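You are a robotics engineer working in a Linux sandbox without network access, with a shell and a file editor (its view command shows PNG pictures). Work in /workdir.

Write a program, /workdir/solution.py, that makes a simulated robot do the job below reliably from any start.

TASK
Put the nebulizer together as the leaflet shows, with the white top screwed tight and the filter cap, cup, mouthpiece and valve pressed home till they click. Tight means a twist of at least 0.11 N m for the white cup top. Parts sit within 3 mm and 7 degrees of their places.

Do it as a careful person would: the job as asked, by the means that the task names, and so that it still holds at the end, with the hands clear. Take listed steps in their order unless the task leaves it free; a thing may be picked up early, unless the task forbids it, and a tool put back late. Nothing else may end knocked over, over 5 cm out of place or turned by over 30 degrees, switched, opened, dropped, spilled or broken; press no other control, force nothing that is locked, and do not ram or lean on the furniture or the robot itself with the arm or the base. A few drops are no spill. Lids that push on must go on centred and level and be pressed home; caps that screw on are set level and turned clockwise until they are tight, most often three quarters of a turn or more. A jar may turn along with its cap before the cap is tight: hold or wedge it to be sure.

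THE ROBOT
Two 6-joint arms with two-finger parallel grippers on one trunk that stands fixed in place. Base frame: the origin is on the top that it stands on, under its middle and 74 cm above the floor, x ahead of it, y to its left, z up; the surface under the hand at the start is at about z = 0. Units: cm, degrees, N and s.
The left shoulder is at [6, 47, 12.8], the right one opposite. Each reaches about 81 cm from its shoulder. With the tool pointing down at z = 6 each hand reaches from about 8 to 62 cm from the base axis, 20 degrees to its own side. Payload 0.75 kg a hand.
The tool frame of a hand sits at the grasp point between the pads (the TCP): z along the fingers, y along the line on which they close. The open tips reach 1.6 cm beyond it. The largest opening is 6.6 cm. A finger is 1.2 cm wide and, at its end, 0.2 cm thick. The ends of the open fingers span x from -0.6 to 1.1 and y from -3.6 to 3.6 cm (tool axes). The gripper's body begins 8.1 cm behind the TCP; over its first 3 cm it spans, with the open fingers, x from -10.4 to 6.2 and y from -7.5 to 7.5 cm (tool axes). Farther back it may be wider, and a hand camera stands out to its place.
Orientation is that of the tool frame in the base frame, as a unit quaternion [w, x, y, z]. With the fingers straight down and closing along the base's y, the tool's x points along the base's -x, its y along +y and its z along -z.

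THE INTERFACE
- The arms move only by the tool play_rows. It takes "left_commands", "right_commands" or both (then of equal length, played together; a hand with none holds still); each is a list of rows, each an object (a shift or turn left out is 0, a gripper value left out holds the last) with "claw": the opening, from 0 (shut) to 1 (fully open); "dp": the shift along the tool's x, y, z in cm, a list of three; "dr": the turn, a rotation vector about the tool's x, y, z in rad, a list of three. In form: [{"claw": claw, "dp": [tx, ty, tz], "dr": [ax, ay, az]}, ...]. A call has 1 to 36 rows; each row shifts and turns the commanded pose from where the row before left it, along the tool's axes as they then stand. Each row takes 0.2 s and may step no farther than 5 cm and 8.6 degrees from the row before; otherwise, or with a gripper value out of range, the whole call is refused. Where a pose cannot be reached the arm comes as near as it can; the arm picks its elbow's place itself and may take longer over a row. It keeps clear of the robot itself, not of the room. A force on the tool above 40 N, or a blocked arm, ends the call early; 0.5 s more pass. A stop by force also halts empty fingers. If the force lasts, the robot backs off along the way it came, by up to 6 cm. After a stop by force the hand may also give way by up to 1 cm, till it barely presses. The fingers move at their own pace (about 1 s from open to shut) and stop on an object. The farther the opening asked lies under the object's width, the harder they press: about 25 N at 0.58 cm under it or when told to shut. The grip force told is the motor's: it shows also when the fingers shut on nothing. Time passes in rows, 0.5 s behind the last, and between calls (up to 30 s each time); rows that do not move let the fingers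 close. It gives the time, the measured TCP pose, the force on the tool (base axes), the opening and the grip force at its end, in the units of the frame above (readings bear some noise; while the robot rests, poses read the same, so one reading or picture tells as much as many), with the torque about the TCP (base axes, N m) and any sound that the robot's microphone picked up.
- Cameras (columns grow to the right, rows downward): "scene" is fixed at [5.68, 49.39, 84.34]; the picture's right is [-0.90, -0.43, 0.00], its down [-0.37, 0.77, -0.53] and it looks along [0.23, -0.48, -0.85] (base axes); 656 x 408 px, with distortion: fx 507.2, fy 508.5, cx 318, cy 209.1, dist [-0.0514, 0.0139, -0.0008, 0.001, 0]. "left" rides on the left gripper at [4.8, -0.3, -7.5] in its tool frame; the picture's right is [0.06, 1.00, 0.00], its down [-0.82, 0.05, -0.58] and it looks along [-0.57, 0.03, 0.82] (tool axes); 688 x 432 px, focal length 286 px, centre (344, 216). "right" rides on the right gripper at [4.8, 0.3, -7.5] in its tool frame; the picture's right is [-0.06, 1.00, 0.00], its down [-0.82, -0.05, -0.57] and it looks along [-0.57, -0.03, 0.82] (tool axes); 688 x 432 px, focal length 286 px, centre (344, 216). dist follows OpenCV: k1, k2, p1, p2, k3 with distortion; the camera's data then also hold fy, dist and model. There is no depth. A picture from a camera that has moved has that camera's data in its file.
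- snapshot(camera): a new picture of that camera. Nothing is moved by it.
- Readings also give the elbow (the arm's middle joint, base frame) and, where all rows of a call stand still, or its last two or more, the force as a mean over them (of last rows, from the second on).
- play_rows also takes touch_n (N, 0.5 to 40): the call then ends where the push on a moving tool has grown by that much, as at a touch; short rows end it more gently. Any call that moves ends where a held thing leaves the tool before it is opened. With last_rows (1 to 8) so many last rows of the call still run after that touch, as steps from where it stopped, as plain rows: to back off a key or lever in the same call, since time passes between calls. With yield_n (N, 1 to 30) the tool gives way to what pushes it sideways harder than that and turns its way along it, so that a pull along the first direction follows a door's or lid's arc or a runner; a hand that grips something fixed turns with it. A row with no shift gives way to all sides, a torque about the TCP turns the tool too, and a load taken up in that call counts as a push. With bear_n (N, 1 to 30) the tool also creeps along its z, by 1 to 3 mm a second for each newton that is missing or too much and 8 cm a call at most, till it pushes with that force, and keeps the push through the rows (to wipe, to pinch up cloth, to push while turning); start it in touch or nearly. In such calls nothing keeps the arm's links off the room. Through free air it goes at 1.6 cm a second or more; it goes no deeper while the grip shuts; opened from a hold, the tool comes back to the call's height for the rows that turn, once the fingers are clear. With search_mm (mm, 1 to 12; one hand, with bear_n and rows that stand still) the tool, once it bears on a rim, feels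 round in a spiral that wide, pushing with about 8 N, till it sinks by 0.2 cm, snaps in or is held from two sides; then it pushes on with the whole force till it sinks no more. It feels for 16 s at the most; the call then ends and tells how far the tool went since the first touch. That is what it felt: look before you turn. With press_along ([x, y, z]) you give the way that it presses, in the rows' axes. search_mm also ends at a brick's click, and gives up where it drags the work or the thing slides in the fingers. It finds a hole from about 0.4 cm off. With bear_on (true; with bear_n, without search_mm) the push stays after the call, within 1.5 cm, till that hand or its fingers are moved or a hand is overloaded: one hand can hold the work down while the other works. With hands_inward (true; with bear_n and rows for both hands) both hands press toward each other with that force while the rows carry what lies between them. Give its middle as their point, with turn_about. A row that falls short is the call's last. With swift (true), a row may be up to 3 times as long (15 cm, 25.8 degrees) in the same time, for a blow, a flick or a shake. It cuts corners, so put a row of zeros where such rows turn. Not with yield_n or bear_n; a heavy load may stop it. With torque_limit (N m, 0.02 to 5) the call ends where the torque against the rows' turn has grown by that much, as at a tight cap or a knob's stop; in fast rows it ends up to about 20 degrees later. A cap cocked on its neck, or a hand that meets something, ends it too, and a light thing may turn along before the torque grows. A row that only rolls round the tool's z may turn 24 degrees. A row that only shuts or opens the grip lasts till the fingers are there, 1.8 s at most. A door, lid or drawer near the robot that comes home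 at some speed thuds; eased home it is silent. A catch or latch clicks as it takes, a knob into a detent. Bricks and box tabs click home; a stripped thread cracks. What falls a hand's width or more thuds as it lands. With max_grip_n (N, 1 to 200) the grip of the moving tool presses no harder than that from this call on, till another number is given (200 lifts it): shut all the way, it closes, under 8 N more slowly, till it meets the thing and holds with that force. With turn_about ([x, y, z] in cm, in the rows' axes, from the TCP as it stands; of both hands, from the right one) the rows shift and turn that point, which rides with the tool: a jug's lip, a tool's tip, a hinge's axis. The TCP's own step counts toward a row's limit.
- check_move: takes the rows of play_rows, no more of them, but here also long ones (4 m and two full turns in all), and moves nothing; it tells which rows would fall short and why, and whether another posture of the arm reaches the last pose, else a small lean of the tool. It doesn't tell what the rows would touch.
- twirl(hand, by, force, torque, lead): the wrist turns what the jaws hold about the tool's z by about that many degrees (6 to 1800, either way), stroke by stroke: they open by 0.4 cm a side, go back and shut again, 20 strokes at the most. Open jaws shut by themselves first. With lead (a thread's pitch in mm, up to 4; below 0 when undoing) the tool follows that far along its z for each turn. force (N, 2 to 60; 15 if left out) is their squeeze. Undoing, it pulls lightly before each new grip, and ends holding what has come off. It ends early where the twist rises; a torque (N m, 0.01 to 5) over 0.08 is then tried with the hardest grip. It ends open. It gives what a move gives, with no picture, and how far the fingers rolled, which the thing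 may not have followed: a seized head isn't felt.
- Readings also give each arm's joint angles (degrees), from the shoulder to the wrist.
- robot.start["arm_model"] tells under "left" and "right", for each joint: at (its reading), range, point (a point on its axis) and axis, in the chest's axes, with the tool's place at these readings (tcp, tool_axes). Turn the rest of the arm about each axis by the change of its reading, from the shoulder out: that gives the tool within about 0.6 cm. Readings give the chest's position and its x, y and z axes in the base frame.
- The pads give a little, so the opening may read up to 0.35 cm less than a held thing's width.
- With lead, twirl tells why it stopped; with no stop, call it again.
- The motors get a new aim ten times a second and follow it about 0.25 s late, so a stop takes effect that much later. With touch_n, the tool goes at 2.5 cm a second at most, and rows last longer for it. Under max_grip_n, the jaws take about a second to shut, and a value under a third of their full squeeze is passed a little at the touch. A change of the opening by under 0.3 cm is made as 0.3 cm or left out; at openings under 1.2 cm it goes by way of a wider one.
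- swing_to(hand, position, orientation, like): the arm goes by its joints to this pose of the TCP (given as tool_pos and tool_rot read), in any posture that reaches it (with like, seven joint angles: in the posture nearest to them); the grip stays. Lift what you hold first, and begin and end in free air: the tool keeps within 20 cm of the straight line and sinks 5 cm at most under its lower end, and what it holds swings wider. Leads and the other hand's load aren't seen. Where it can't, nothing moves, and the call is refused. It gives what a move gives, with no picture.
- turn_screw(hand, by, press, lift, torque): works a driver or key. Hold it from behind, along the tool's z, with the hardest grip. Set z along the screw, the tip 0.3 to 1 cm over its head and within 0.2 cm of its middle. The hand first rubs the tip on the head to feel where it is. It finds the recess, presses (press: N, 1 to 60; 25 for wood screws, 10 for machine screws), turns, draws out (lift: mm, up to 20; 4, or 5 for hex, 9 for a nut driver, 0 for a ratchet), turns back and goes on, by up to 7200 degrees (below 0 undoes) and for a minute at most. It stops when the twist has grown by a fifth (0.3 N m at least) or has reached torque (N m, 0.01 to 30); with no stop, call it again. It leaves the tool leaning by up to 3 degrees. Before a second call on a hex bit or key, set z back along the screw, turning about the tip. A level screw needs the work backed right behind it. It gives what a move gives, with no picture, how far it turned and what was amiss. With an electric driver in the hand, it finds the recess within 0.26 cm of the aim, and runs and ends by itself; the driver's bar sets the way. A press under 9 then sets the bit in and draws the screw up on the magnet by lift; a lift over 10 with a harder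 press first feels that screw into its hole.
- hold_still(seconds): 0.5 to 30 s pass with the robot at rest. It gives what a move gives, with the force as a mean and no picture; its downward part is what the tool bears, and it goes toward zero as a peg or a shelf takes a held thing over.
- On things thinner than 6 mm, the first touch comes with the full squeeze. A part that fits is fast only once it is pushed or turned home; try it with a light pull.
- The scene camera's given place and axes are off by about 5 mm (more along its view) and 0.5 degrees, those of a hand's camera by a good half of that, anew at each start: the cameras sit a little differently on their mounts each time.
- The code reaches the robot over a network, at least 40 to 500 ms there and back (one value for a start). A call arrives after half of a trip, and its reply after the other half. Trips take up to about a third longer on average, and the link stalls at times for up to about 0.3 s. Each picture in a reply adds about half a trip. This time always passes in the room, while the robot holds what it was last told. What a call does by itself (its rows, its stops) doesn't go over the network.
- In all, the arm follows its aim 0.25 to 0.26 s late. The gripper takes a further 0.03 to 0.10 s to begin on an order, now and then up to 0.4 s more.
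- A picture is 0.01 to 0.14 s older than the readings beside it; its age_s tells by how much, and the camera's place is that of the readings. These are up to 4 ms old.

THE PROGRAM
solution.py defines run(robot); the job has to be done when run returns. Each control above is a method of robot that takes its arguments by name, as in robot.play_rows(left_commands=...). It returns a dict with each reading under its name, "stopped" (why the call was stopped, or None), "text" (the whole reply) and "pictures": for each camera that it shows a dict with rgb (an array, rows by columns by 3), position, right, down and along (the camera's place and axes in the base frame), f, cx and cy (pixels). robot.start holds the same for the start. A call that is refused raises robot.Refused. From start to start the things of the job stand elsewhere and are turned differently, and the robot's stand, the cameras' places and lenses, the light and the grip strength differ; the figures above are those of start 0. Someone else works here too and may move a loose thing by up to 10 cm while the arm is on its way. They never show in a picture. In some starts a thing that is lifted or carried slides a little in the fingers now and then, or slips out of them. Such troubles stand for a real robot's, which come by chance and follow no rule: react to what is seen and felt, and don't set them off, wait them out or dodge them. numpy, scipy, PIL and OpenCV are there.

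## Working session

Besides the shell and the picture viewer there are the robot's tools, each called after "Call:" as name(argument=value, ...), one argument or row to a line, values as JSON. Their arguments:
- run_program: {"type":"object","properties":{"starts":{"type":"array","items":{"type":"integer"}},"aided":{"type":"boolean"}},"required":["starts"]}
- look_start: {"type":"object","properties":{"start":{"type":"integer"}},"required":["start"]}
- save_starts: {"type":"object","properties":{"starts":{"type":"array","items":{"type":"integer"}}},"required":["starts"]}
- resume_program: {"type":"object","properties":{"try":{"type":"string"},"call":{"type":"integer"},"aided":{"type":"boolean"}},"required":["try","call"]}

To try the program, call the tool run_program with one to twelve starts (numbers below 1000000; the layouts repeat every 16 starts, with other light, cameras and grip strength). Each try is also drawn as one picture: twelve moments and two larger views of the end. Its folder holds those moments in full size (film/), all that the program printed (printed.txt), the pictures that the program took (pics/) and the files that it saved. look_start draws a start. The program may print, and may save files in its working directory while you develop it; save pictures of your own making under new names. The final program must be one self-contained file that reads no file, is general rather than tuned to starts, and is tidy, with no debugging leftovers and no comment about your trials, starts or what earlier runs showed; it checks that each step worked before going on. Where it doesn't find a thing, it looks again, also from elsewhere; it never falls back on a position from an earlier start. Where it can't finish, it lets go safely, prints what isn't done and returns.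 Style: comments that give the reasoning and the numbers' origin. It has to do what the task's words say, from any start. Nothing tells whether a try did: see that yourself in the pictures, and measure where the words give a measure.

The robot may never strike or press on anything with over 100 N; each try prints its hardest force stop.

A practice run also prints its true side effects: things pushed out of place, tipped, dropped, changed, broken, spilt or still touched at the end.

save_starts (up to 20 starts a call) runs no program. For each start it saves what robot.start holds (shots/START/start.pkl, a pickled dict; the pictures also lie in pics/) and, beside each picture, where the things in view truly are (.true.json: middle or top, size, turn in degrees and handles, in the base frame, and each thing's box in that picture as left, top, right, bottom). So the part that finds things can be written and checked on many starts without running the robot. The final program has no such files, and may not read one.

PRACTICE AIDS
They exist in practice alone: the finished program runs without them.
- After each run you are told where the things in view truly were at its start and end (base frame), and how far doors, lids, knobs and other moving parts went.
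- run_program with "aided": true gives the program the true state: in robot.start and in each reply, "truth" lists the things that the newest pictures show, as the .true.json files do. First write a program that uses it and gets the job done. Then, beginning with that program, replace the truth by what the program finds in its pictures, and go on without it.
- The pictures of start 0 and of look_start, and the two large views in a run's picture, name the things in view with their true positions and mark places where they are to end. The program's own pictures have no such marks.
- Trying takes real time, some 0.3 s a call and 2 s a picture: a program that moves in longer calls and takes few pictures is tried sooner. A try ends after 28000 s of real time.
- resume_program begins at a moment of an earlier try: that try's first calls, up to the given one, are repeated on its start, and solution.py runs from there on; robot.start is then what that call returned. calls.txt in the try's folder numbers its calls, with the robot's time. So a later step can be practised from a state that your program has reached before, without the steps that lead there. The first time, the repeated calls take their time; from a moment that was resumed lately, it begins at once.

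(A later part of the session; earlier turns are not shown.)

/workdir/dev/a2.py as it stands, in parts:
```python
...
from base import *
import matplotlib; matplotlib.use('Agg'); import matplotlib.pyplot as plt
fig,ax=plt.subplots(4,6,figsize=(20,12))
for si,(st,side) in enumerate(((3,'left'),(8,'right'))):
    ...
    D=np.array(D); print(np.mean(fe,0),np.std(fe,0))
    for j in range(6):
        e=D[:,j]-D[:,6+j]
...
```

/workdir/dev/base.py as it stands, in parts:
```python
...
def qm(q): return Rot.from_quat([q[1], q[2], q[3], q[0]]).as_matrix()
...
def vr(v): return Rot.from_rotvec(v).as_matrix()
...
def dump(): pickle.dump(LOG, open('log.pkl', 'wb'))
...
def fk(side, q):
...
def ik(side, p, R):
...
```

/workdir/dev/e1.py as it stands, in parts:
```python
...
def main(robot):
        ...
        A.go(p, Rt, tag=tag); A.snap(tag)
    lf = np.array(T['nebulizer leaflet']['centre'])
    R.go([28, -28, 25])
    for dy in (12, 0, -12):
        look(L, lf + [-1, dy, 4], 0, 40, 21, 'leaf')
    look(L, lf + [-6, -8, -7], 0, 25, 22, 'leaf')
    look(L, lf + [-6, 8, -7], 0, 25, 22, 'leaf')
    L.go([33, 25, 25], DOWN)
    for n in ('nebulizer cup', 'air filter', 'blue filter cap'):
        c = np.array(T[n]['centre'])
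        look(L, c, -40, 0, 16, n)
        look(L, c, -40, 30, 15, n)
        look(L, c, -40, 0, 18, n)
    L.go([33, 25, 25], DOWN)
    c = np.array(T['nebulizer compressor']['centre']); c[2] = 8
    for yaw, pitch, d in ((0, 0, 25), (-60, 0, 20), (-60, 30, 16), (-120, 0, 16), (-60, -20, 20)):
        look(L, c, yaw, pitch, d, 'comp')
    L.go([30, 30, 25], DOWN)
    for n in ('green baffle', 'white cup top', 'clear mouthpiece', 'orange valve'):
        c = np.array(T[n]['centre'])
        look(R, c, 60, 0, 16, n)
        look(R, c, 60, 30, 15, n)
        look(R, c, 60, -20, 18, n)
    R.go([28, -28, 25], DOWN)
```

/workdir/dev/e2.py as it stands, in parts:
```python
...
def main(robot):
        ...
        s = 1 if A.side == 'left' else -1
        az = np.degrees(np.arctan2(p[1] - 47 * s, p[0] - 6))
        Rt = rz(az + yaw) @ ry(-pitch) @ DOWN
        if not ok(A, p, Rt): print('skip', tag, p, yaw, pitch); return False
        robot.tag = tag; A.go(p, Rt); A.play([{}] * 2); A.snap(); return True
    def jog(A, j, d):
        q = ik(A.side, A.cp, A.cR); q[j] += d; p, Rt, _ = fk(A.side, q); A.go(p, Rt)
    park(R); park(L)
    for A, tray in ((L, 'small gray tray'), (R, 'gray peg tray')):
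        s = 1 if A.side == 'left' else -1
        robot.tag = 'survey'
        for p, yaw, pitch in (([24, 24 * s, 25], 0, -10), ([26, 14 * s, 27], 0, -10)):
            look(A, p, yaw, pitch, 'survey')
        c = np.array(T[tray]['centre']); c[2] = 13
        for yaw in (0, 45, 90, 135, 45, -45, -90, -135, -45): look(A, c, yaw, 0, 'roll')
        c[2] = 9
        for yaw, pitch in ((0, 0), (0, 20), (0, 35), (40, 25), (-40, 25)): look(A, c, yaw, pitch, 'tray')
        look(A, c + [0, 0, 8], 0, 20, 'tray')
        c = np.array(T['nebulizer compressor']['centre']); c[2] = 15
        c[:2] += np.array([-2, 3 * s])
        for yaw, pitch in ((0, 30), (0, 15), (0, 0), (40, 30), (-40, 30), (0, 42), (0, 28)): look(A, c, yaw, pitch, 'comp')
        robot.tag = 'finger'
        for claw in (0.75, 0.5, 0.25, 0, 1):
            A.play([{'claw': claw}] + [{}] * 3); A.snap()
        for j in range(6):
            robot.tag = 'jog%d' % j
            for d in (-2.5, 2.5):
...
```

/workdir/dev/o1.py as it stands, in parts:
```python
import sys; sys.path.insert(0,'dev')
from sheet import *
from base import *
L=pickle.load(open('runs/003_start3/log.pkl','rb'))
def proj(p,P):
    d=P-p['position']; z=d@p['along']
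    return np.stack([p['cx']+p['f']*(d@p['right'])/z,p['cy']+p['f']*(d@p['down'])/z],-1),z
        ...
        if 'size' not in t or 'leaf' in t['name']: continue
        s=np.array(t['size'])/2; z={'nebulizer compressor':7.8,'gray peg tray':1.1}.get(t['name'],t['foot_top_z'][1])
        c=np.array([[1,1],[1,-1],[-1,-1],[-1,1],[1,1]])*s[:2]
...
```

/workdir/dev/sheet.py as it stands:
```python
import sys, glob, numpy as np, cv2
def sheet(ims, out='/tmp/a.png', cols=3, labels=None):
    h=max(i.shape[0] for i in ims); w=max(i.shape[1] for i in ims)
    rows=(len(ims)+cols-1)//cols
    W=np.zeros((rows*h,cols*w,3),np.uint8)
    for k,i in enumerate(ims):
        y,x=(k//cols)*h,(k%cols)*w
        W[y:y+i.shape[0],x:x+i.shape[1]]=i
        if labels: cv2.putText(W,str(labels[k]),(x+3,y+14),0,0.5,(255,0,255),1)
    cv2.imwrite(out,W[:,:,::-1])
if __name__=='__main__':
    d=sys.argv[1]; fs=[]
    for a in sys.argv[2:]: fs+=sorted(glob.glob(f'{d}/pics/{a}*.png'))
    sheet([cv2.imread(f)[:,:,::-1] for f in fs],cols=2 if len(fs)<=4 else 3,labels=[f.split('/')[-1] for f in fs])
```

View /tmp/a.png

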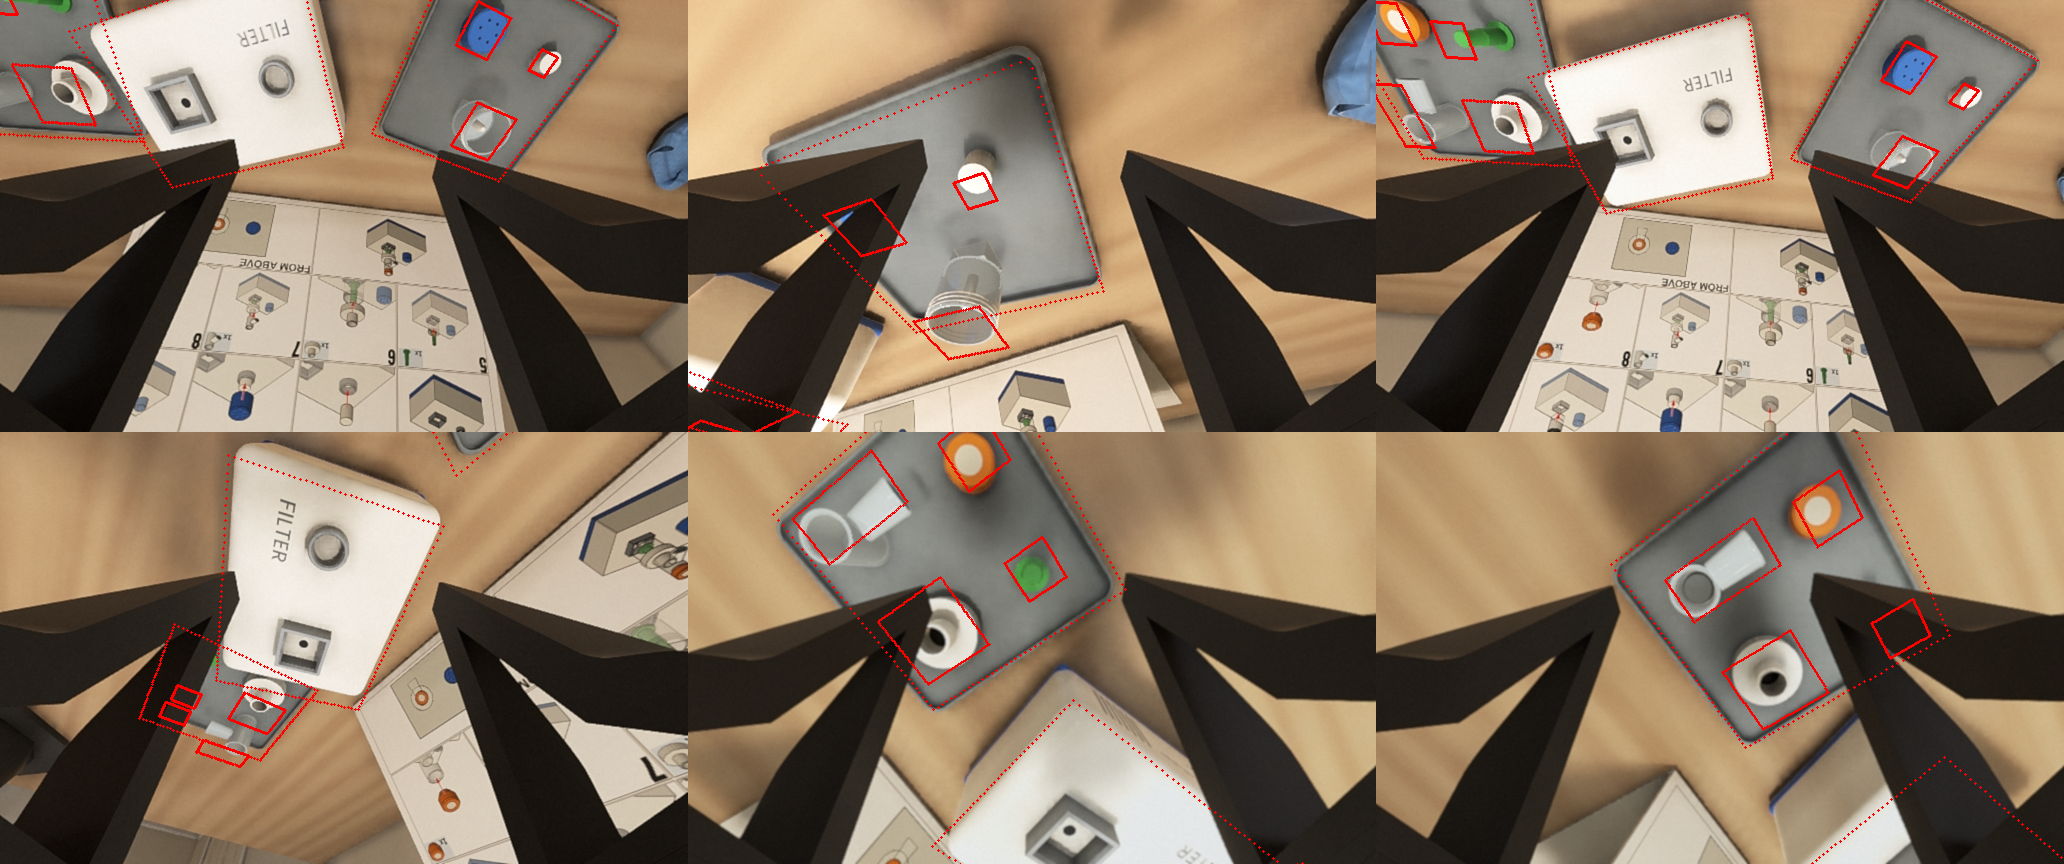

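```bash
cd /workdir && python3 - <<'EOF'
s=open('dev/sheet.py').read()
s=s.replace("if __name__","""def plot(x,ys,title='',size=(260,220),line=False):
    im=np.full((size[1],size[0],3),255,np.uint8); x=np.asarray(x,float); ys=np.atleast_2d(np.asarray(ys,float))
    x0,x1,y0,y1=np.nanmin(x),np.nanmax(x)+1e-9,np.nanmin(ys),np.nanmax(ys)+1e-9
    f=lambda a,b:(int(10+(a-x0)/(x1-x0)*(size[0]-20)),int(size[1]-18-(b-y0)/(y1-y0)*(size[1]-40)))
    cv2.line(im,f(x0,0),f(x1,0),(200,200,200)); cv2.line(im,f(0,y0),f(0,y1),(200,200,200))
    for y,c in zip(ys,[(220,0,0),(0,150,0),(0,0,220),(0,0,0)]):
        pts=[f(a,b) for a,b in zip(x,y) if np.isfinite(b)]
        for p in pts: cv2.circle(im,p,2,c,-1)
        if line: cv2.polylines(im,[np.array(pts)],False,c)
    cv2.putText(im,title,(2,12),0,0.42,(0,0,0)); cv2.putText(im,f'x {x0:.2f}..{x1:.2f} y {y0:.2f}..{y1:.2f}',(2,size[1]-4),0,0.42,(0,0,0))
    return im
if __name__""")
open('dev/sheet.py','w').write(s)
s=open('dev/a2.py').read()
s=s.replace("import matplotlib; matplotlib.use('Agg'); import matplotlib.pyplot as plt\nfig,ax=plt.subplots(4,6,figsize=(20,12))","from sheet import *\nims=[]")
s=s[:s.index("    for j in range(6):")]+"""    ims+=[plot(D[:,j]-D[:,6+j],D[:,12+j],f'j{j+1} tau vs qc-q') for j in range(6)]
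    ims+=[plot(np.clip(np.diff(D[:,6+j]),-1,1),(D[:,j]-D[:,6+j])[1:],'qc-q vs dq') for j in range(6)]
sheet(ims,cols=6)
"""
open('dev/a2.py','w').write(s)
EOF
python3 dev/a2.py
```

```text
[ 0.01 -0.   -0.04  0.01 -0.06  0.03 -0.   -0.02  0.04] [0.03 0.02 0.03 0.04 0.04 0.06 0.08 0.08 0.1 ]
[ 0.   -0.   -0.02  0.   -0.02  0.01  0.01 -0.01  0.04] [0.02 0.02 0.03 0.03 0.05 0.07 0.07 0.09 0.09]
```

View /tmp/a.png

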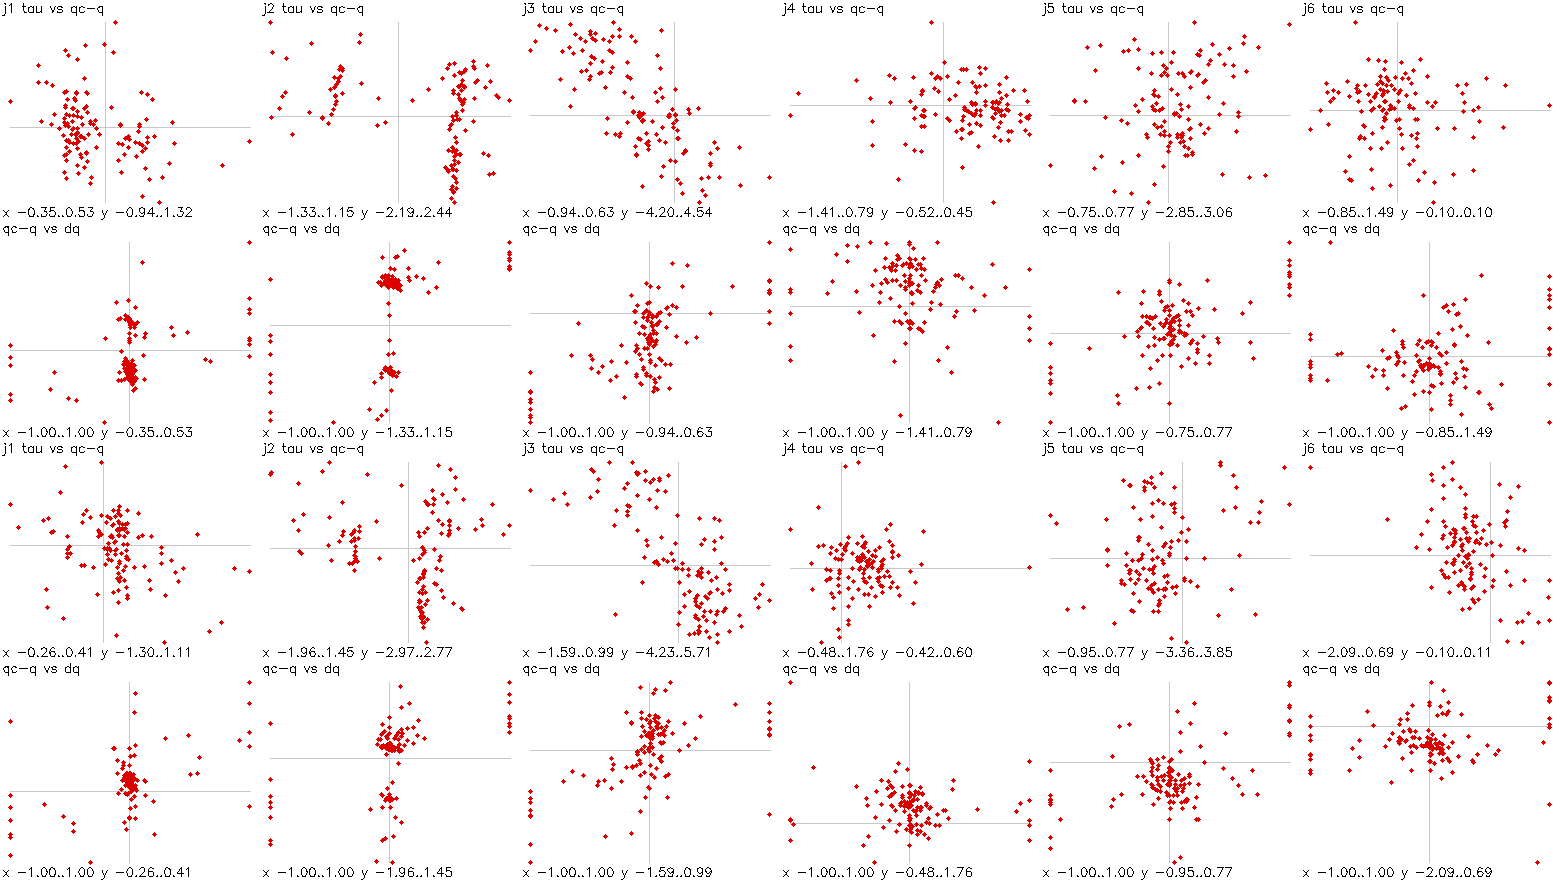

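```bash
cd /workdir && cat > dev/a3.py <<'EOF'
import sys; sys.path.insert(0,'dev')
from base import *
for si,(st,side) in enumerate(((3,'left'),)):
    L=pickle.load(open(f'runs/004_start{st}/log.pkl','rb'))
    r=L[0][2]; cp=np.array(r[side+'_tool_pos']); cR=qm(r[side+'_tool_rot']); q0=None
    for n,kw,r,tag in L:
        if n=='play_rows' and side+'_commands' in kw:
            for row in kw[side+'_commands']:
                cp=cp+cR@np.array(row.get('dp',[0,0,0])); cR=cR@vr(row.get('dr',[0,0,0]))
            qr=np.delete(r[side+'_joint angles'],2); p,R,J=fk(side,qr)
            q=ik(side,np.array(r[side+'_tool_pos']),qm(r[side+'_tool_rot'])); qc=ik(side,cp,cR)
            if tag[:3] in('jog','fin'):
                if q0 is None: q0=qc
                print(tag,' '.join('%5.2f'%x for x in qc-q0 if abs(x)>.01).rjust(5),'|',' '.join('%5.2f'%x for x in (q+qr)/2-q0),'|',np.array(r[side+'_tool_pos'])-cp)
EOF
python3 dev/a3.py
```

```text
finger       |  0.04 -0.62  0.56 -0.42 -0.20  0.03 | [-0.04  0.23  0.21]
finger       |  0.15 -0.64  0.59 -0.74 -0.25  0.43 | [-0.06  0.22  0.21]
finger       |  0.13 -0.61  0.54 -0.32 -0.16  0.28 | [-0.12  0.18  0.21]
finger       |  0.14 -0.60  0.51 -0.44 -0.12  0.32 | [-0.1   0.19  0.21]
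finger       |  0.07 -0.63  0.59  0.02  0.02  0.01 | [-0.23  0.23  0.14]
jog0 -0.50 | -0.14 -0.65  0.60 -0.23 -0.15  0.16 | [-0.34  0.09  0.19]
jog0 -1.00 | -0.77 -0.64  0.57 -0.24 -0.19  0.02 | [-0.23  0.12  0.22]
jog0 -1.50 | -1.24 -0.64  0.59 -0.26 -0.23 -0.01 | [-0.26  0.09  0.22]
jog0 -2.00 | -1.75 -0.61  0.53 -0.36 -0.16 -0.07 | [-0.22  0.1   0.21]
jog0 -2.50 | -2.41 -0.64  0.55  0.08 -0.18 -0.37 | [-0.22  0.12  0.24]
jog0 -2.50 | -2.44 -0.63  0.53 -0.15 -0.14 -0.12 | [-0.16  0.17  0.23]
jog0 -2.00 | -2.05 -0.61  0.54 -0.30 -0.17  0.18 | [-0.01  0.25  0.21]
jog0 -1.50 | -1.56 -0.64  0.54 -0.35 -0.17  0.21 | [0.   0.26 0.25]
jog0 -1.00 | -1.00 -0.61  0.53 -0.67 -0.14  0.51 | [-0.    0.26  0.22]
jog0 -0.50 | -0.58 -0.61  0.50 -0.31 -0.10  0.23 | [0.01 0.27 0.23]
jog0       |  0.06 -0.61  0.42 -0.72 -0.04  0.59 | [0.01 0.24 0.28]
jog0       |  0.06 -0.62  0.42 -0.73 -0.03  0.60 | [-0.    0.24  0.29]
jog1 -0.50 |  0.07 -0.62  0.44 -0.17 -0.09 -0.07 | [-0.12  0.12 -0.15]
jog1 -1.00 |  0.07 -0.61  0.33 -0.37  0.08 -0.13 | [-0.07  0.14 -0.56]
jog1 -1.50 |  0.07 -0.60  0.32 -0.37  0.08 -0.12 | [-0.05  0.11 -0.99]
jog1 -2.00 |  0.05 -0.70  0.36 -0.33 -0.06 -0.14 | [-0.01  0.08 -1.36]
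jog1 -2.50 |  0.07 -1.13  0.30 -0.35  0.16 -0.11 | [-0.05  0.1  -1.36]
jog1 -2.50 |  0.06 -1.32  0.39 -0.34  0.03 -0.15 | [-0.04  0.11 -1.28]
jog1 -2.00 |  0.06 -1.30  0.34 -0.34  0.04 -0.15 | [-0.05  0.11 -0.85]
jog1 -1.50 |  0.08 -1.30  0.34 -0.24 -0.14 -0.08 | [-0.07  0.08 -0.39]
jog1 -1.00 |  0.08 -1.30  0.32 -0.42 -0.02  0.04 | [-0.07  0.14  0.06]
jog1 -0.50 |  0.08 -1.24  0.37 -0.50  0.04  0.11 | [-0.09  0.21  0.39]
jog1       |  0.10 -0.83  0.32 -0.55 -0.13  0.15 | [-0.05  0.13  0.57]
jog1       |  0.08 -0.86  0.38 -0.50 -0.29  0.11 | [-0.04  0.13  0.57]
jog2 -0.50 |  0.08 -0.62  0.02 -0.49  0.05  0.10 | [-0.11  0.25  0.22]
jog2 -1.00 |  0.08 -0.59 -0.61 -0.23  0.21  0.05 | [-0.16  0.21  0.22]
jog2 -1.50 |  0.08 -0.59 -1.16 -0.44  0.18  0.12 | [-0.1   0.23  0.23]
jog2 -2.00 |  0.10 -0.50 -1.50 -0.34  0.22  0.22 | [-0.19  0.26  0.08]
jog2 -2.50 |  0.11 -0.53 -2.05 -0.49  0.14  0.40 | [-0.14  0.24  0.16]
jog2 -2.50 |  0.10 -0.55 -2.01 -0.46 -0.01  0.37 | [-0.13  0.22  0.17]
jog2 -2.00 |  0.15 -0.54 -2.04 -0.61  0.12  0.56 | [-0.01  0.07  0.5 ]
jog2 -1.50 |  0.15 -0.55 -1.54 -0.59 -0.14  0.50 | [0.02 0.   0.55]
jog2 -1.00 |  0.18 -0.52 -1.25 -0.73 -0.07  0.68 | [ 0.08 -0.08  0.66]
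jog2 -0.50 |  0.15 -0.52 -0.90 -0.39 -0.01 -0.01 | [ 0.06 -0.15  0.76]
jog2       |  0.16 -0.54 -0.25 -0.45  0.06  0.18 | [ 0.03 -0.06  0.65]
jog2       |  0.17 -0.53 -0.25 -0.46  0.07  0.23 | [ 0.02 -0.06  0.64]
jog3 -0.50 |  0.18 -0.53 -0.27 -1.07  0.07  0.29 | [ 0.03 -0.07  0.65]
jog3 -1.00 |  0.14 -0.55 -0.07 -1.03  0.05  0.15 | [-0.09 -0.05  0.56]
jog3 -1.50 |  0.16 -0.55 -0.08 -1.63  0.08  0.35 | [-0.08 -0.04  0.57]
jog3 -2.00 |  0.16 -0.54 -0.08 -2.30  0.08  0.54 | [-0.05 -0.02  0.55]
jog3 -2.50 |  0.16 -0.56 -0.04 -2.53  0.01  0.14 | [-0.1  -0.06  0.55]
jog3 -2.50 |  0.16 -0.56 -0.03 -2.52 -0.01  0.11 | [-0.1  -0.06  0.55]
jog3 -2.00 |  0.15 -0.57 -0.02 -2.51 -0.01  0.10 | [0.   0.02 0.55]
jog3 -1.50 |  0.14 -0.52 -0.07 -1.77  0.10 -0.16 | [-0.05  0.    0.51]
jog3 -1.00 |  0.16 -0.54 -0.04 -1.65  0.06  0.13 | [0.02 0.06 0.51]
jog3 -0.50 |  0.15 -0.51 -0.11 -1.01  0.14  0.03 | [-0.    0.01  0.52]
jog3       |  0.10 -0.55 -0.03 -0.74  0.01  0.39 | [0.05 0.05 0.52]
jog3       |  0.10 -0.55 -0.03 -0.74  0.01  0.39 | [0.05 0.05 0.52]
jog4 -0.50 |  0.08 -0.54 -0.05 -0.39 -0.22  0.31 | [-0.05  0.09  0.47]
jog4 -1.00 |  0.06 -0.54 -0.02 -0.44 -0.85  0.13 | [-0.    0.09  0.47]
jog4 -1.50 |  0.13 -0.55  0.01 -0.51 -0.94  0.29 | [-0.08  0.2   0.38]
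jog4 -2.00 |  0.12 -0.54 -0.02 -0.30 -1.46  0.09 | [-0.1   0.18  0.39]
jog4 -2.50 |  0.13 -0.53 -0.04 -0.49 -1.92  0.12 | [-0.09  0.18  0.4 ]
jog4 -2.50 |  0.13 -0.53 -0.04 -0.49 -1.92  0.12 | [-0.09  0.18  0.4 ]
jog4 -2.00 |  0.10 -0.53  0.05 -0.54 -2.12  0.17 | [0.   0.04 0.46]
jog4 -1.50 |  0.14 -0.53  0.05 -0.54 -1.43  0.14 | [-0.02  0.09  0.42]
jog4 -1.00 |  0.09 -0.53  0.06 -0.59 -1.43  0.13 | [ 0.07 -0.03  0.5 ]
jog4 -0.50 |  0.07 -0.50  0.00 -0.53 -0.80  0.11 | [ 0.08 -0.03  0.5 ]
jog4       |  0.08 -0.55  0.11 -0.56 -0.39  0.11 | [0.04 0.   0.46]
jog4       |  0.08 -0.55  0.11 -0.56 -0.39  0.11 | [0.04 0.   0.46]
jog5 -0.50 |  0.09 -0.52  0.05 -0.43 -0.22 -0.28 | [0.01 0.   0.46]
jog5 -1.00 |  0.10 -0.51  0.04 -0.26 -0.23 -0.82 | [-0.02 -0.04  0.45]
jog5 -1.50 |  0.08 -0.51  0.03 -0.47 -0.10 -1.09 | [0.02 0.03 0.45]
jog5 -2.00 |  0.10 -0.53  0.06 -0.50 -0.05 -1.41 | [-0.02  0.04  0.44]
jog5 -2.50 |  0.16 -0.52  0.07 -0.23  0.21 -2.24 | [-0.12  0.07  0.36]
jog5 -2.50 |  0.08 -0.53  0.09 -0.25  0.10 -2.59 | [-0.09  0.06  0.38]
jog5 -2.00 |  0.10 -0.53  0.10 -0.22 -0.08 -2.28 | [-0.08  0.02  0.4 ]
jog5 -1.50 |  0.14 -0.52  0.07 -0.08  0.11 -2.07 | [-0.13  0.03  0.38]
jog5 -1.00 |  0.09 -0.53  0.10 -0.24 -0.09 -1.07 | [-0.06  0.03  0.4 ]
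jog5 -0.50 |  0.09 -0.53  0.07 -0.02  0.17 -0.92 | [-0.15  0.06  0.39]
jog5       |  0.09 -0.49  0.00 -0.58  0.13  0.33 | [-0.    0.08  0.4 ]
jog5       |  0.08 -0.53  0.07 -0.53  0.00  0.27 | [-0.    0.07  0.41]
```

```bash
mkdir -p /workdir/src && cd /workdir && cat > src/10_geometry.py <<'EOF'
import cv2
import numpy as np
from scipy.spatial.transform import Rotation

UP = np.array([0.0, 0.0, 1.0])


# --------------------------------------------------------------------------
# Geometry. Poses are 4 x 4 matrices; lengths are in cm, angles in degrees.
# --------------------------------------------------------------------------

def shift(x, y, z):
    pose = np.eye(4)
    pose[:3, 3] = x, y, z
    return pose


def turn(axis, degrees):
    """A turn about "x", "y" or "z"."""
    i, j = {"x": (1, 2), "y": (2, 0), "z": (0, 1)}[axis]
    cos, sin = np.cos(np.radians(degrees)), np.sin(np.radians(degrees))
    pose = np.eye(4)
    pose[i, i], pose[i, j], pose[j, i], pose[j, j] = cos, -sin, sin, cos
    return pose


def inverse(pose):
    result = np.eye(4)
    result[:3, :3] = pose[:3, :3].T
    result[:3, 3] = -pose[:3, :3].T @ pose[:3, 3]
    return result


def carry(pose, points):
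    return np.asarray(points, float) @ pose[:3, :3].T + pose[:3, 3]


def nudged(pose, step):
    """The pose shifted by step[:3] and turned about its origin by step[3:]."""
    result = pose.copy()
    result[:3, :3] = Rotation.from_rotvec(step[3:], degrees=True).as_matrix() @ pose[:3, :3]
    result[:3, 3] += step[:3]
    return result


def step_between(first, second):
    """The step for which nudged(first, step) is second."""
    turned = Rotation.from_matrix(second[:3, :3] @ first[:3, :3].T)
    return np.r_[second[:3, 3] - first[:3, 3], turned.as_rotvec(degrees=True)]


def heading(vector):
    return float(np.degrees(np.arctan2(vector[1], vector[0])))


def tilt_of(pose):
    return float(np.degrees(np.arccos(np.clip(pose[2, 2], -1, 1))))


def wrapped(angle, period=360.0):
    return (angle + period / 2) % period - period / 2


def unit(vectors):
    return vectors / (np.linalg.norm(vectors, axis=-1, keepdims=True) + 1e-12)


EOF
cat > src/20_shape.py <<'EOF'
# --------------------------------------------------------------------------
# Models of the things: the edges that they show and the solids that hide edges.
# --------------------------------------------------------------------------

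# How an edge looks: a channel of View, and whether that channel is higher (1)
# or lower (-1) inside the edge than outside it; 0 allows either.
BRIGHT, DARK, EITHER = (0, 1), (0, -1), (0, 0)
BLUE, ORANGE, GREEN, GRAY = (1, 1), (1, -1), (2, 1), (3, 1)


def loop(radius, core, spacing):
    """Points and outward normals round a rectangle of half sizes `core`,
    grown by `radius`: a circle if the core is 0, a rectangle if the radius is."""
    points, normals = [], []
    for quarter in range(4):
        out, along = turn("z", 90 * quarter)[:3, :2].T
        depth, length = core if quarter % 2 == 0 else core[::-1]
        count = int(2 * length / spacing)
        for share in (np.arange(count) + 0.5) / max(count, 1):
            points.append(out * (depth + radius) + along * length * (2 * share - 1))
            normals.append(out)
        count = int(np.ceil(1.5 * radius / spacing))
        for angle in (np.arange(count) + 0.5) / max(count, 1) * np.pi / 2:
            normal = out * np.cos(angle) + along * np.sin(angle)
            points.append(out * depth + along * length + normal * radius)
            normals.append(normal)
    return np.array(points), np.array(normals)


class Shape:
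    """A thing in its own frame: origin in the middle of its foot, z up."""

    def __init__(self):
        self.edges, self.tubes, self.boxes = [], [], []

    def rim(self, z, radius, look, side="all", at=(0, 0), core=(0, 0), hole=False,
            spacing=0.16):
        """A level edge. It may count only where its wall faces the eye ("near")
        or faces away ("far"). A "crease" is a near edge whose wall is seen
        broadly enough to be told from the wall's other edge."""
        points, normals = loop(radius, core, spacing)
        points = points + (*at, z)
        normals = -normals if hole else normals
        tangents = np.cross(UP, normals)
        low, high = {"all": (-2, 2), "near": (0, 2), "far": (-2, 0), "crease": (0.17, 2)}[side]

        def seen_from(eye):
            facing = np.sum(unit(eye - points) * normals, 1)
            return points, tangents, normals, (facing > low) & (facing <= high)
        self.edges.append((seen_from, look))

    def line(self, first, last, outward, look, spacing=0.16):
        first, last = np.array(first, float), np.array(last, float)
        count = int(np.ceil(np.linalg.norm(last - first) / spacing))
        points = first + np.outer((np.arange(count) + 0.5) / count, last - first)
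        fixed = (points, np.tile(unit(last - first), (count, 1)),
                 np.tile(np.array(outward, float), (count, 1)), np.ones(count, bool))
        self.edges.append((lambda eye: fixed, look))

    def flanks(self, low, high, radius, look, at=(0, 0)):
        """The two outlines of an upright cylinder."""
        count = int(np.ceil((high - low) / 0.25))
        heights = np.tile(low + (np.arange(count) + 0.5) / count * (high - low), 2)

        def seen_from(eye):
            offset = eye[:2] - at
            distance = np.hypot(*offset)
            spread = np.arccos(radius / max(distance, radius))
            angles = np.arctan2(offset[1], offset[0]) + np.repeat([spread, -spread], count)
            normals = np.c_[np.cos(angles), np.sin(angles), np.zeros(2 * count)]
            points = normals * radius + (*at, 0) + np.outer(heights, UP)
            broad = distance > radius + 0.1 * abs(eye[2] - high)
            return points, np.tile(UP, (2 * count, 1)), normals, np.full(2 * count, broad)
        self.edges.append((seen_from, look))

    def shoulder(self, z, radius, core, rounding, look, spacing):
        """The outline of a rounded upper edge whose middle line lies at z."""
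        middles, outward = loop(radius, core, spacing)
        tangents = np.cross(UP, outward)

        def seen_from(eye):
            level, height = np.sum((eye - middles) * outward, 1), eye[2] - z
            angle = np.arctan2(height, level) - np.arccos(
                np.minimum(rounding / np.hypot(level, height), 1))
            normals = outward * np.cos(angle)[:, None] + np.outer(np.sin(angle), UP)
            return middles + z * UP + rounding * normals, tangents, normals, angle > 0.05
        self.edges.append((seen_from, look))

    def tube(self, low, high, inner, outer, at=(0, 0)):
        self.tubes.append((low, high, inner, outer, np.array(at, float)))

    def box(self, low, high):
        self.boxes.append((np.array(low, float), np.array(high, float)))

    def outline(self, eye):
        """Points, tangents, outward normals, whether each counts, and its look."""
        pieces = [(*piece, np.tile(look, (len(piece[0]), 1)))
                  for piece, look in ((seen_from(eye), look) for seen_from, look in self.edges)]
        return [np.concatenate(column) for column in zip(*pieces)]

    def hides(self, eye, points, grow):
        """Which points lie behind the solids, these being grown by `grow`."""
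        rays = eye - points + 1e-9
        hidden = np.zeros(len(points), bool)
        for low, high in self.boxes:
            ends = np.stack([(low - grow - points) / rays, (high + grow - points) / rays])
            hidden |= np.maximum(ends.min(0).max(1), 0) < np.minimum(ends.max(0).min(1), 1)
        for low, high, inner, outer, at in self.tubes:
            ends = (np.array([[low - grow], [high + grow]]) - points[:, 2]) / rays[:, 2]
            enter, leave = np.maximum(ends.min(0), 0), np.minimum(ends.max(0), 1)
            flat, way = points[:, :2] - at, rays[:, :2]
            closest = np.clip(-np.sum(flat * way, 1) / np.sum(way * way, 1), enter, leave)
            radii = np.linalg.norm(flat + way * np.stack([closest, enter, leave])[..., None], axis=2)
            hidden |= (enter < leave) & (radii[0] < outer + grow) & (radii.max(0) > inner - grow)
        return hidden


EOF
cat > src/30_models.py <<'EOF'
def compressor_shape(deck=7.8, hx=8.45, hy=6.45, rounding=0.9, base=0.7, bx=8.5, by=6.5, sx=3.5, sy=0.0, so=2.0, si=1.6, st=9.1,
                     sit=8.9, fx=-4.5, fy=0.0, fo=1.35, fi=1.03, ft=8.8, fit=8.7, dot=0.4):
    shape = Shape()
    core = (hx - rounding, hy - rounding)
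    shape.shoulder(deck - rounding, 0, core, rounding, BRIGHT, 0.29)
    shape.rim(0.1, 0.5, BLUE, "crease", core=(bx - 0.5, by - 0.5), spacing=0.47)
    shape.box((-core[0], -core[1], 0), (*core, deck))
    shape.box((-hx, -hy, base), (hx, hy, deck - rounding))
    at = (sx, sy)
    shape.rim(st, 0, DARK, "far", at, (so, so), spacing=0.17)
    shape.rim(st, 0, BRIGHT, "crease", at, (so, so), spacing=0.17)
    shape.rim(deck, 0, DARK, "near", at, (so, so), spacing=0.17)
    shape.rim(sit, 0, DARK, "far", at, (si, si), hole=True, spacing=0.17)
    shape.rim(deck, 0, DARK, "near", at, (si, si), hole=True, spacing=0.17)
    shape.rim(deck, dot, DARK, at=at)
    for sign in (-1, 1):
        a, b = sorted((sign * si, sign * so))
        shape.box((sx + a, sy - so, deck), (sx + b, sy + so, sit))
        shape.box((sx - so, sy + a, deck), (sx + so, sy + b, sit))
    at = (fx, fy)
    shape.rim(ft, fo, DARK, "far", at)
    shape.rim(ft, fo, BRIGHT, "crease", at)
    shape.rim(deck, fo, DARK, "near", at)
    shape.rim(fit, fi, DARK, "far", at, hole=True)
    shape.rim(deck, fi, DARK, "near", at, hole=True)
    shape.tube(deck, fit, fi, fo, at)
    return shape


def tray_shape(half=8.5, corner=1.2, top=1.1, foot=8.5, footz=0.0):
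    shape = Shape()
    shape.rim(top, corner, GRAY, "far", core=(half - corner,) * 2, spacing=0.3)
    shape.rim(footz, corner, GRAY, "near", core=(foot - corner,) * 2, spacing=0.3)
    return shape


def drum(shape, low, high, radius, look, crease=BRIGHT):
    shape.rim(high, radius, look, "far")
    shape.rim(high, radius, crease, "crease")
    shape.rim(low, radius, look, "near")
    shape.flanks(low, high, radius, look)
    shape.tube(low, high, -1, radius)


def filter_shape(r=0.9, h=2.0):
    shape = Shape()
    shape.rim(h, r, BRIGHT, spacing=0.1)
    shape.tube(0, h, -1, r)
    return shape


def cap_shape(r=1.65, h=2.3, low=0.0):
    shape = Shape()
    drum(shape, low, h, r, BLUE)
    return shape


def cup_shape(ro=2.1, ri=1.95, h=5.8):
    shape = Shape()
    shape.rim(h, ro, BRIGHT, "far")
    shape.rim(h, ri, BRIGHT, hole=True)
    return shape


def baffle_shape(r0=1.2, h0=0.2, r1=0.7, h1=3.0, r2=0.6, h=5.0):
    shape = Shape()
    shape.rim(0, r0, GREEN, "near")
    shape.rim(h0, r0, GREEN, "far")
    shape.rim(h, r2, GREEN, spacing=0.1)
    shape.flanks(h1, h, r2, GREEN)
    shape.tube(0, h0, -1, r0)
    shape.tube(0, h1, -1, r1)
    shape.tube(0, h, -1, r2)
    return shape


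def top_shape(r=2.5, h0=1.4, ro=1.05, ri=0.85, h=3.4):
    shape = Shape()
    shape.rim(h0, r, BRIGHT)
    shape.rim(h, ri, BRIGHT, hole=True, spacing=0.1)
    shape.tube(0, h0, -1, r)
    shape.tube(0, h, ri, ro)
    return shape


def mouthpiece_shape(ro=1.4, ri=1.15, h=4.5):
    shape = Shape()
    shape.rim(h, ro, BRIGHT)
    shape.rim(h, ri, BRIGHT, hole=True)
    return shape


def valve_shape(r=1.5, low=0.6, high=1.6, dot=0.8, h=1.85):
    shape = Shape()
    shape.rim(high, r, ORANGE, "far")
    shape.rim(low, r, ORANGE, "near")
    shape.flanks(low, high, r, ORANGE)
    shape.rim(h, dot, BLUE)
    shape.tube(low, high, -1, r)
    return shape


EOF
cat > src/40_vision.py <<'EOF'
# --------------------------------------------------------------------------
# Seeing: models are laid on the edges in a picture.
# --------------------------------------------------------------------------

class Body:
    """A shape at a pose."""

    def __init__(self, shape, pose):
        self.shape, self.pose = shape, pose


def sample(image, pixels):
    """Bilinear values of an image at an array (n, m, 2) of columns and rows."""
    return cv2.remap(image, pixels.astype(np.float32), None, cv2.INTER_LINEAR,
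                     borderMode=cv2.BORDER_CONSTANT)


class View:
    """A hand camera's picture, and the pose that the camera is thought to have."""

    FAINT = 2.5   # grey levels per pixel; the grain stays below this after smoothing

    def __init__(self, picture, pose):
        self.rgb = picture["rgb"]
        self.focal, self.centre = picture["f"], np.array([picture["cx"], picture["cy"]]) - 0.5
        self.pose = pose
        red, green, blue = cv2.split(cv2.GaussianBlur(self.rgb.astype(np.float32), (0, 0), 0.8))
        # The last channel is a ratio, so that shadows on the table make no edge in it.
        self.channels = np.dstack([(red + green + blue) / 3, blue - red, green - (red + blue) / 2,
                                   100 * np.log((blue + 8) / (red + 8))])
        self.free = np.zeros(self.rgb.shape[:2], np.float32)
        self.free[3:-3, 3:-3] = 1

    def project(self, points):
        local = carry(inverse(self.pose), points)
        depth = np.maximum(local[..., 2:], 0.1)
        return self.centre + self.focal * local[..., :2] / depth

    def edges_of(self, body, others=()):
        """The body's edge points that should be in sight: places, pixels, outward
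        directions in the picture, pixels moved outward per cm, and looks."""
        eye = self.pose[:3, 3]
        own_eye = carry(inverse(body.pose), eye)
        points, tangents, normals, seen, looks = body.shape.outline(own_eye)
        seen = seen & ~body.shape.hides(own_eye, points, -0.02)
        points = carry(body.pose, points)
        for other in others:
            if other is not body:
                back = inverse(other.pose)
                seen &= ~other.shape.hides(carry(back, eye), carry(back, points), 0.12)
        pixels = self.project(points)
        depth = (points - eye) @ self.pose[:3, 2]
        seen &= (depth > 1) & (sample(self.free, pixels[None])[0] > 0.99)
        self.index = np.flatnonzero(seen)  #DEV
        points, pixels, depth = points[seen], pixels[seen], depth[seen]
        # An edge moves in the picture only as it leaves its plane through the eye.
        plane = np.cross(points - eye, tangents[seen] @ body.pose[:3, :3].T)
        plane *= np.sign(np.sum(plane * (normals[seen] @ body.pose[:3, :3].T), 1))[:, None]
        outward = plane @ self.pose[:3, :2]
        length = np.linalg.norm(outward, axis=1, keepdims=True) + 1e-9
        return points, pixels, outward / length, plane / length * self.focal / depth[:, None], looks

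    def match(self, pixels, outward, looks, reach):
        """How far outward (px) the picture has such an edge, and a weight (0: none)."""
        if not len(pixels):
            return np.zeros(0), np.zeros(0)
        offsets = np.arange(-reach - 1, reach + 1.01, 0.5)
        line = pixels[:, None] + outward[:, None] * offsets[:, None]
        rows = np.arange(len(pixels))
        values = sample(self.channels, line)[rows, :, looks[:, 0]]
        fall = values[:, :-2] - values[:, 2:]
        fall = np.where(looks[:, 1:] == 0, np.abs(fall), fall * looks[:, 1:])
        before, middle, after = fall[:, :-2], fall[:, 1:-1], fall[:, 2:]
        peak = (middle >= before) & (middle > after) & (middle > self.FAINT)
        peak &= sample(self.free, line)[:, 2:-2] > 0.99
        offsets = offsets[2:-2]
        merit = peak * np.sqrt(np.abs(middle)) * np.exp(-0.7 * (offsets / reach) ** 2)
        best = merit.argmax(1)
        before, middle, after = before[rows, best], middle[rows, best], after[rows, best]
        fine = 0.25 * (after - before) / np.maximum(2 * middle - before - after, 1e-6)
        weight = peak[rows, best] * np.clip(middle / (3 * self.FAINT), 0, 1)
        return np.where(weight > 0, offsets[best] + fine, 0), weight

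    def agreement(self, body, others=(), within=1.2):
        """The share of the body's edge points in sight that the picture confirms,
        and their number."""
        _, pixels, outward, _, looks = self.edges_of(body, others)
        distance, weight = self.match(pixels, outward, looks, 2)
        found = int(np.sum((weight > 0) & (np.abs(distance) < within)))
        return found / max(len(pixels), 1), found

    def fit(self, bodies, doubts, reaches, hiding=(), pivot=None):
        """Moves bodies, and the camera, till the edges of `bodies` lie on the picture's.

        `doubts` maps what may move (a body, or this view) to six standard deviations
        of its present pose. The camera turns about `pivot`. Each round looks for edges
        within its reach (px) and takes a robust least-squares step."""
        movers = list(doubts)
        spread = np.concatenate([doubts[mover] for mover in movers]).astype(float)
        moved = np.zeros(len(spread))
        for reach in reaches:
            rows, distances, weights = [], [], []
            for body in bodies:
                points, pixels, outward, gain, looks = self.edges_of(body, [*bodies, *hiding])
                distance, weight = self.match(pixels, outward, looks, reach)
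                row = np.zeros((len(points), len(spread)))
                for k, mover in enumerate(movers):
                    if mover is self or mover is body:
                        lever = points - (pivot if mover is self else body.pose[:3, 3])
                        row[:, 6 * k:6 * k + 6] = (-1 if mover is self else 1) * np.c_[
                            gain, np.radians(np.cross(lever, gain))]
                rows.append(row * spread)
                distances.append(distance)
                weights.append(weight)
            rows, distances, weights = map(np.concatenate, (rows, distances, weights))
            step = np.zeros(len(spread))
            for scale in np.geomspace(reach, max(reach / 5, 0.45), 6):
                # Neighbours along an edge err alike, so each counts for little.
                trust = 0.4 * weights / (1 + ((distances - rows @ step) / scale) ** 2)
                normal = (rows.T * trust) @ rows + np.eye(len(spread))
                step = np.linalg.solve(normal, (rows.T * trust) @ distances - moved)
            moved += step
            for mover, change in zip(movers, (step * spread).reshape(-1, 6)):
                if mover is self:
                    self.pose = nudged(shift(*pivot), change) @ shift(*-pivot) @ self.pose
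                    pivot = pivot + change[:3]
                else:
                    mover.pose = nudged(mover.pose, change)
        return (np.sqrt(np.diag(np.linalg.inv(normal))) * spread).reshape(-1, 6)


EOF
cat > dev/lib.py <<'EOF'
import sys, glob, pickle, os
sys.path.insert(0,'/workdir/dev')
from sheet import *
for f in sorted(glob.glob('/workdir/src/[0-8]*.py')): exec(compile(open(f).read(),f,'exec'))
np.set_printoptions(precision=2, suppress=True, linewidth=200)
NAMES={'nebulizer compressor':'compressor','air filter':'filter','green baffle':'baffle','blue filter cap':'cap','nebulizer cup':'cup','white cup top':'top','clear mouthpiece':'mouthpiece','orange valve':'valve','gray peg tray':'trayR','small gray tray':'trayL'}
def builder(n): return globals()[n.rstrip('LR')+'_shape']
def true_pose(t):
    n=NAMES[t['name']]; P=shift(*t['centre'][:2],t['foot_top_z'][0])@turn('z',t['yaw'])
    if n=='mouthpiece': P=P@shift(0,1.45,0)
    return P
def campose(p):
    T=np.eye(4); T[:3,:3]=Rotation.from_matrix(np.array([p['right'],p['down'],p['along']]).T).as_matrix(); T[:3,3]=p['position']; return T
def darkmask(v):
    d=(cv2.GaussianBlur(v.rgb,(0,0),1).max(2)<0.42*np.percentile(v.rgb[:150].max(2),60)).astype(np.uint8)
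    d[:135]=0
    n,lab,st,_=cv2.connectedComponentsWithStats(cv2.morphologyEx(d,cv2.MORPH_OPEN,np.ones((5,5))))
    m=np.isin(lab,[i for i in range(1,n) if st[i,4]>5000]).astype(np.uint8)
    v.free[cv2.dilate(m,np.ones((13,13)))>0]=0
def draw(v,bodies,hiding=(),zoom=2,box=None):
    im=cv2.resize(v.rgb,None,fx=zoom,fy=zoom,interpolation=cv2.INTER_CUBIC)
    for b in bodies:
        _,px,out,_,looks=v.edges_of(b,[*bodies,*hiding]); d,w=v.match(px,out,looks,2)
        for p,dd,ww in zip(px,d,w):
            c=(0,255,0) if ww>0 and abs(dd)<0.6 else (255,255,0) if ww>0 and abs(dd)<1.2 else (255,0,0)
            cv2.circle(im,tuple(np.round((p+0.5)*zoom-0.5).astype(int).tolist()),1,c,-1)
    if box: im=im[int(box[1]*zoom):int(box[3]*zoom),int(box[0]*zoom):int(box[2]*zoom)]
    return im
def coarse(v,bodies,rng=24):
    E=[v.edges_of(b,bodies) for b in bodies]; px=np.concatenate([e[1] for e in E])[::2]; out=np.concatenate([e[2] for e in E])[::2]; lk=np.concatenate([e[4] for e in E])[::2]
    ch=cv2.GaussianBlur(v.channels,(0,0),2.5); g=np.stack(np.meshgrid(np.arange(-rng,rng+1,2),np.arange(-rng,rng+1,2)),-1).reshape(-1,2)
    P=px[:,None]+g; r=np.arange(len(px))
    f=(sample(ch,P-2*out[:,None])-sample(ch,P+2*out[:,None]))[r,:,lk[:,0]]*lk[:,1:]*sample(v.free,P)
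    d=g[np.tanh(f/20).sum(0).argmax()]
    v.pose=v.pose@turn('y',-np.degrees(d[0]/v.focal)*0.9)@turn('x',np.degrees(d[1]/v.focal)*0.9)
EOF
cat > dev/f1.py <<'EOF'
from lib import *
import time
out={}
ims=[]
for st in (3,4,8,11):
    L=pickle.load(open(f'runs/004_start{st}/log.pkl','rb'))
    for i,(n,kw,r,tag) in enumerate(L):
        if n!='snapshot': continue
        p=r['pictures'][kw['camera']]; v=View(p,campose(p)); darkmask(v)
        B={NAMES[t['name']]:Body(builder(NAMES[t['name']])(),true_pose(t)) for t in r['truth'] if t['name'] in NAMES}
        bs=list(B.values()); t0=time.time()
        coarse(v,bs)
        v.fit(bs,{v:[1,1,1,4,4,4]},(16,12,8,6,4,3,2),pivot=carry(v.pose,[0,-2,9]))
        out[st,i]=v.pose
        if st==3 and len(out) in (12,20,21,56): ims.append(draw(v,bs,zoom=2,box=(120,0,580,300))); print(tag,time.time()-t0,{k:round(v.agreement(b,bs)[0],2) for k,b in B.items()})
pickle.dump(out,open('/tmp/poses.pkl','wb'))
sheet(ims,cols=2)
EOF
time python3 dev/f1.py
```

```text
Traceback (most recent call last):
  File "/workdir/dev/f1.py", line 12, in <module>
    coarse(v,bs)
    ~~~~~~^^^^^^
  File "/workdir/dev/lib.py", line 33, in coarse
    f=(sample(ch,P-2*out[:,None])-sample(ch,P+2*out[:,None]))[r,:,lk[:,0]]*lk[:,1:]*sample(v.free,P)
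      ~~~~~~~~~~~~~~~~~~~~~~~~~~~~~~~~~~~~~~~~~~~~~~~~~~~~~~~^^^^^^^^^^^^^
IndexError: shape mismatch: indexing arrays could not be broadcast together with shapes (620,) (1411,) 

real	0m0.650s
user	0m0.658s
sys	0m0.132s
```

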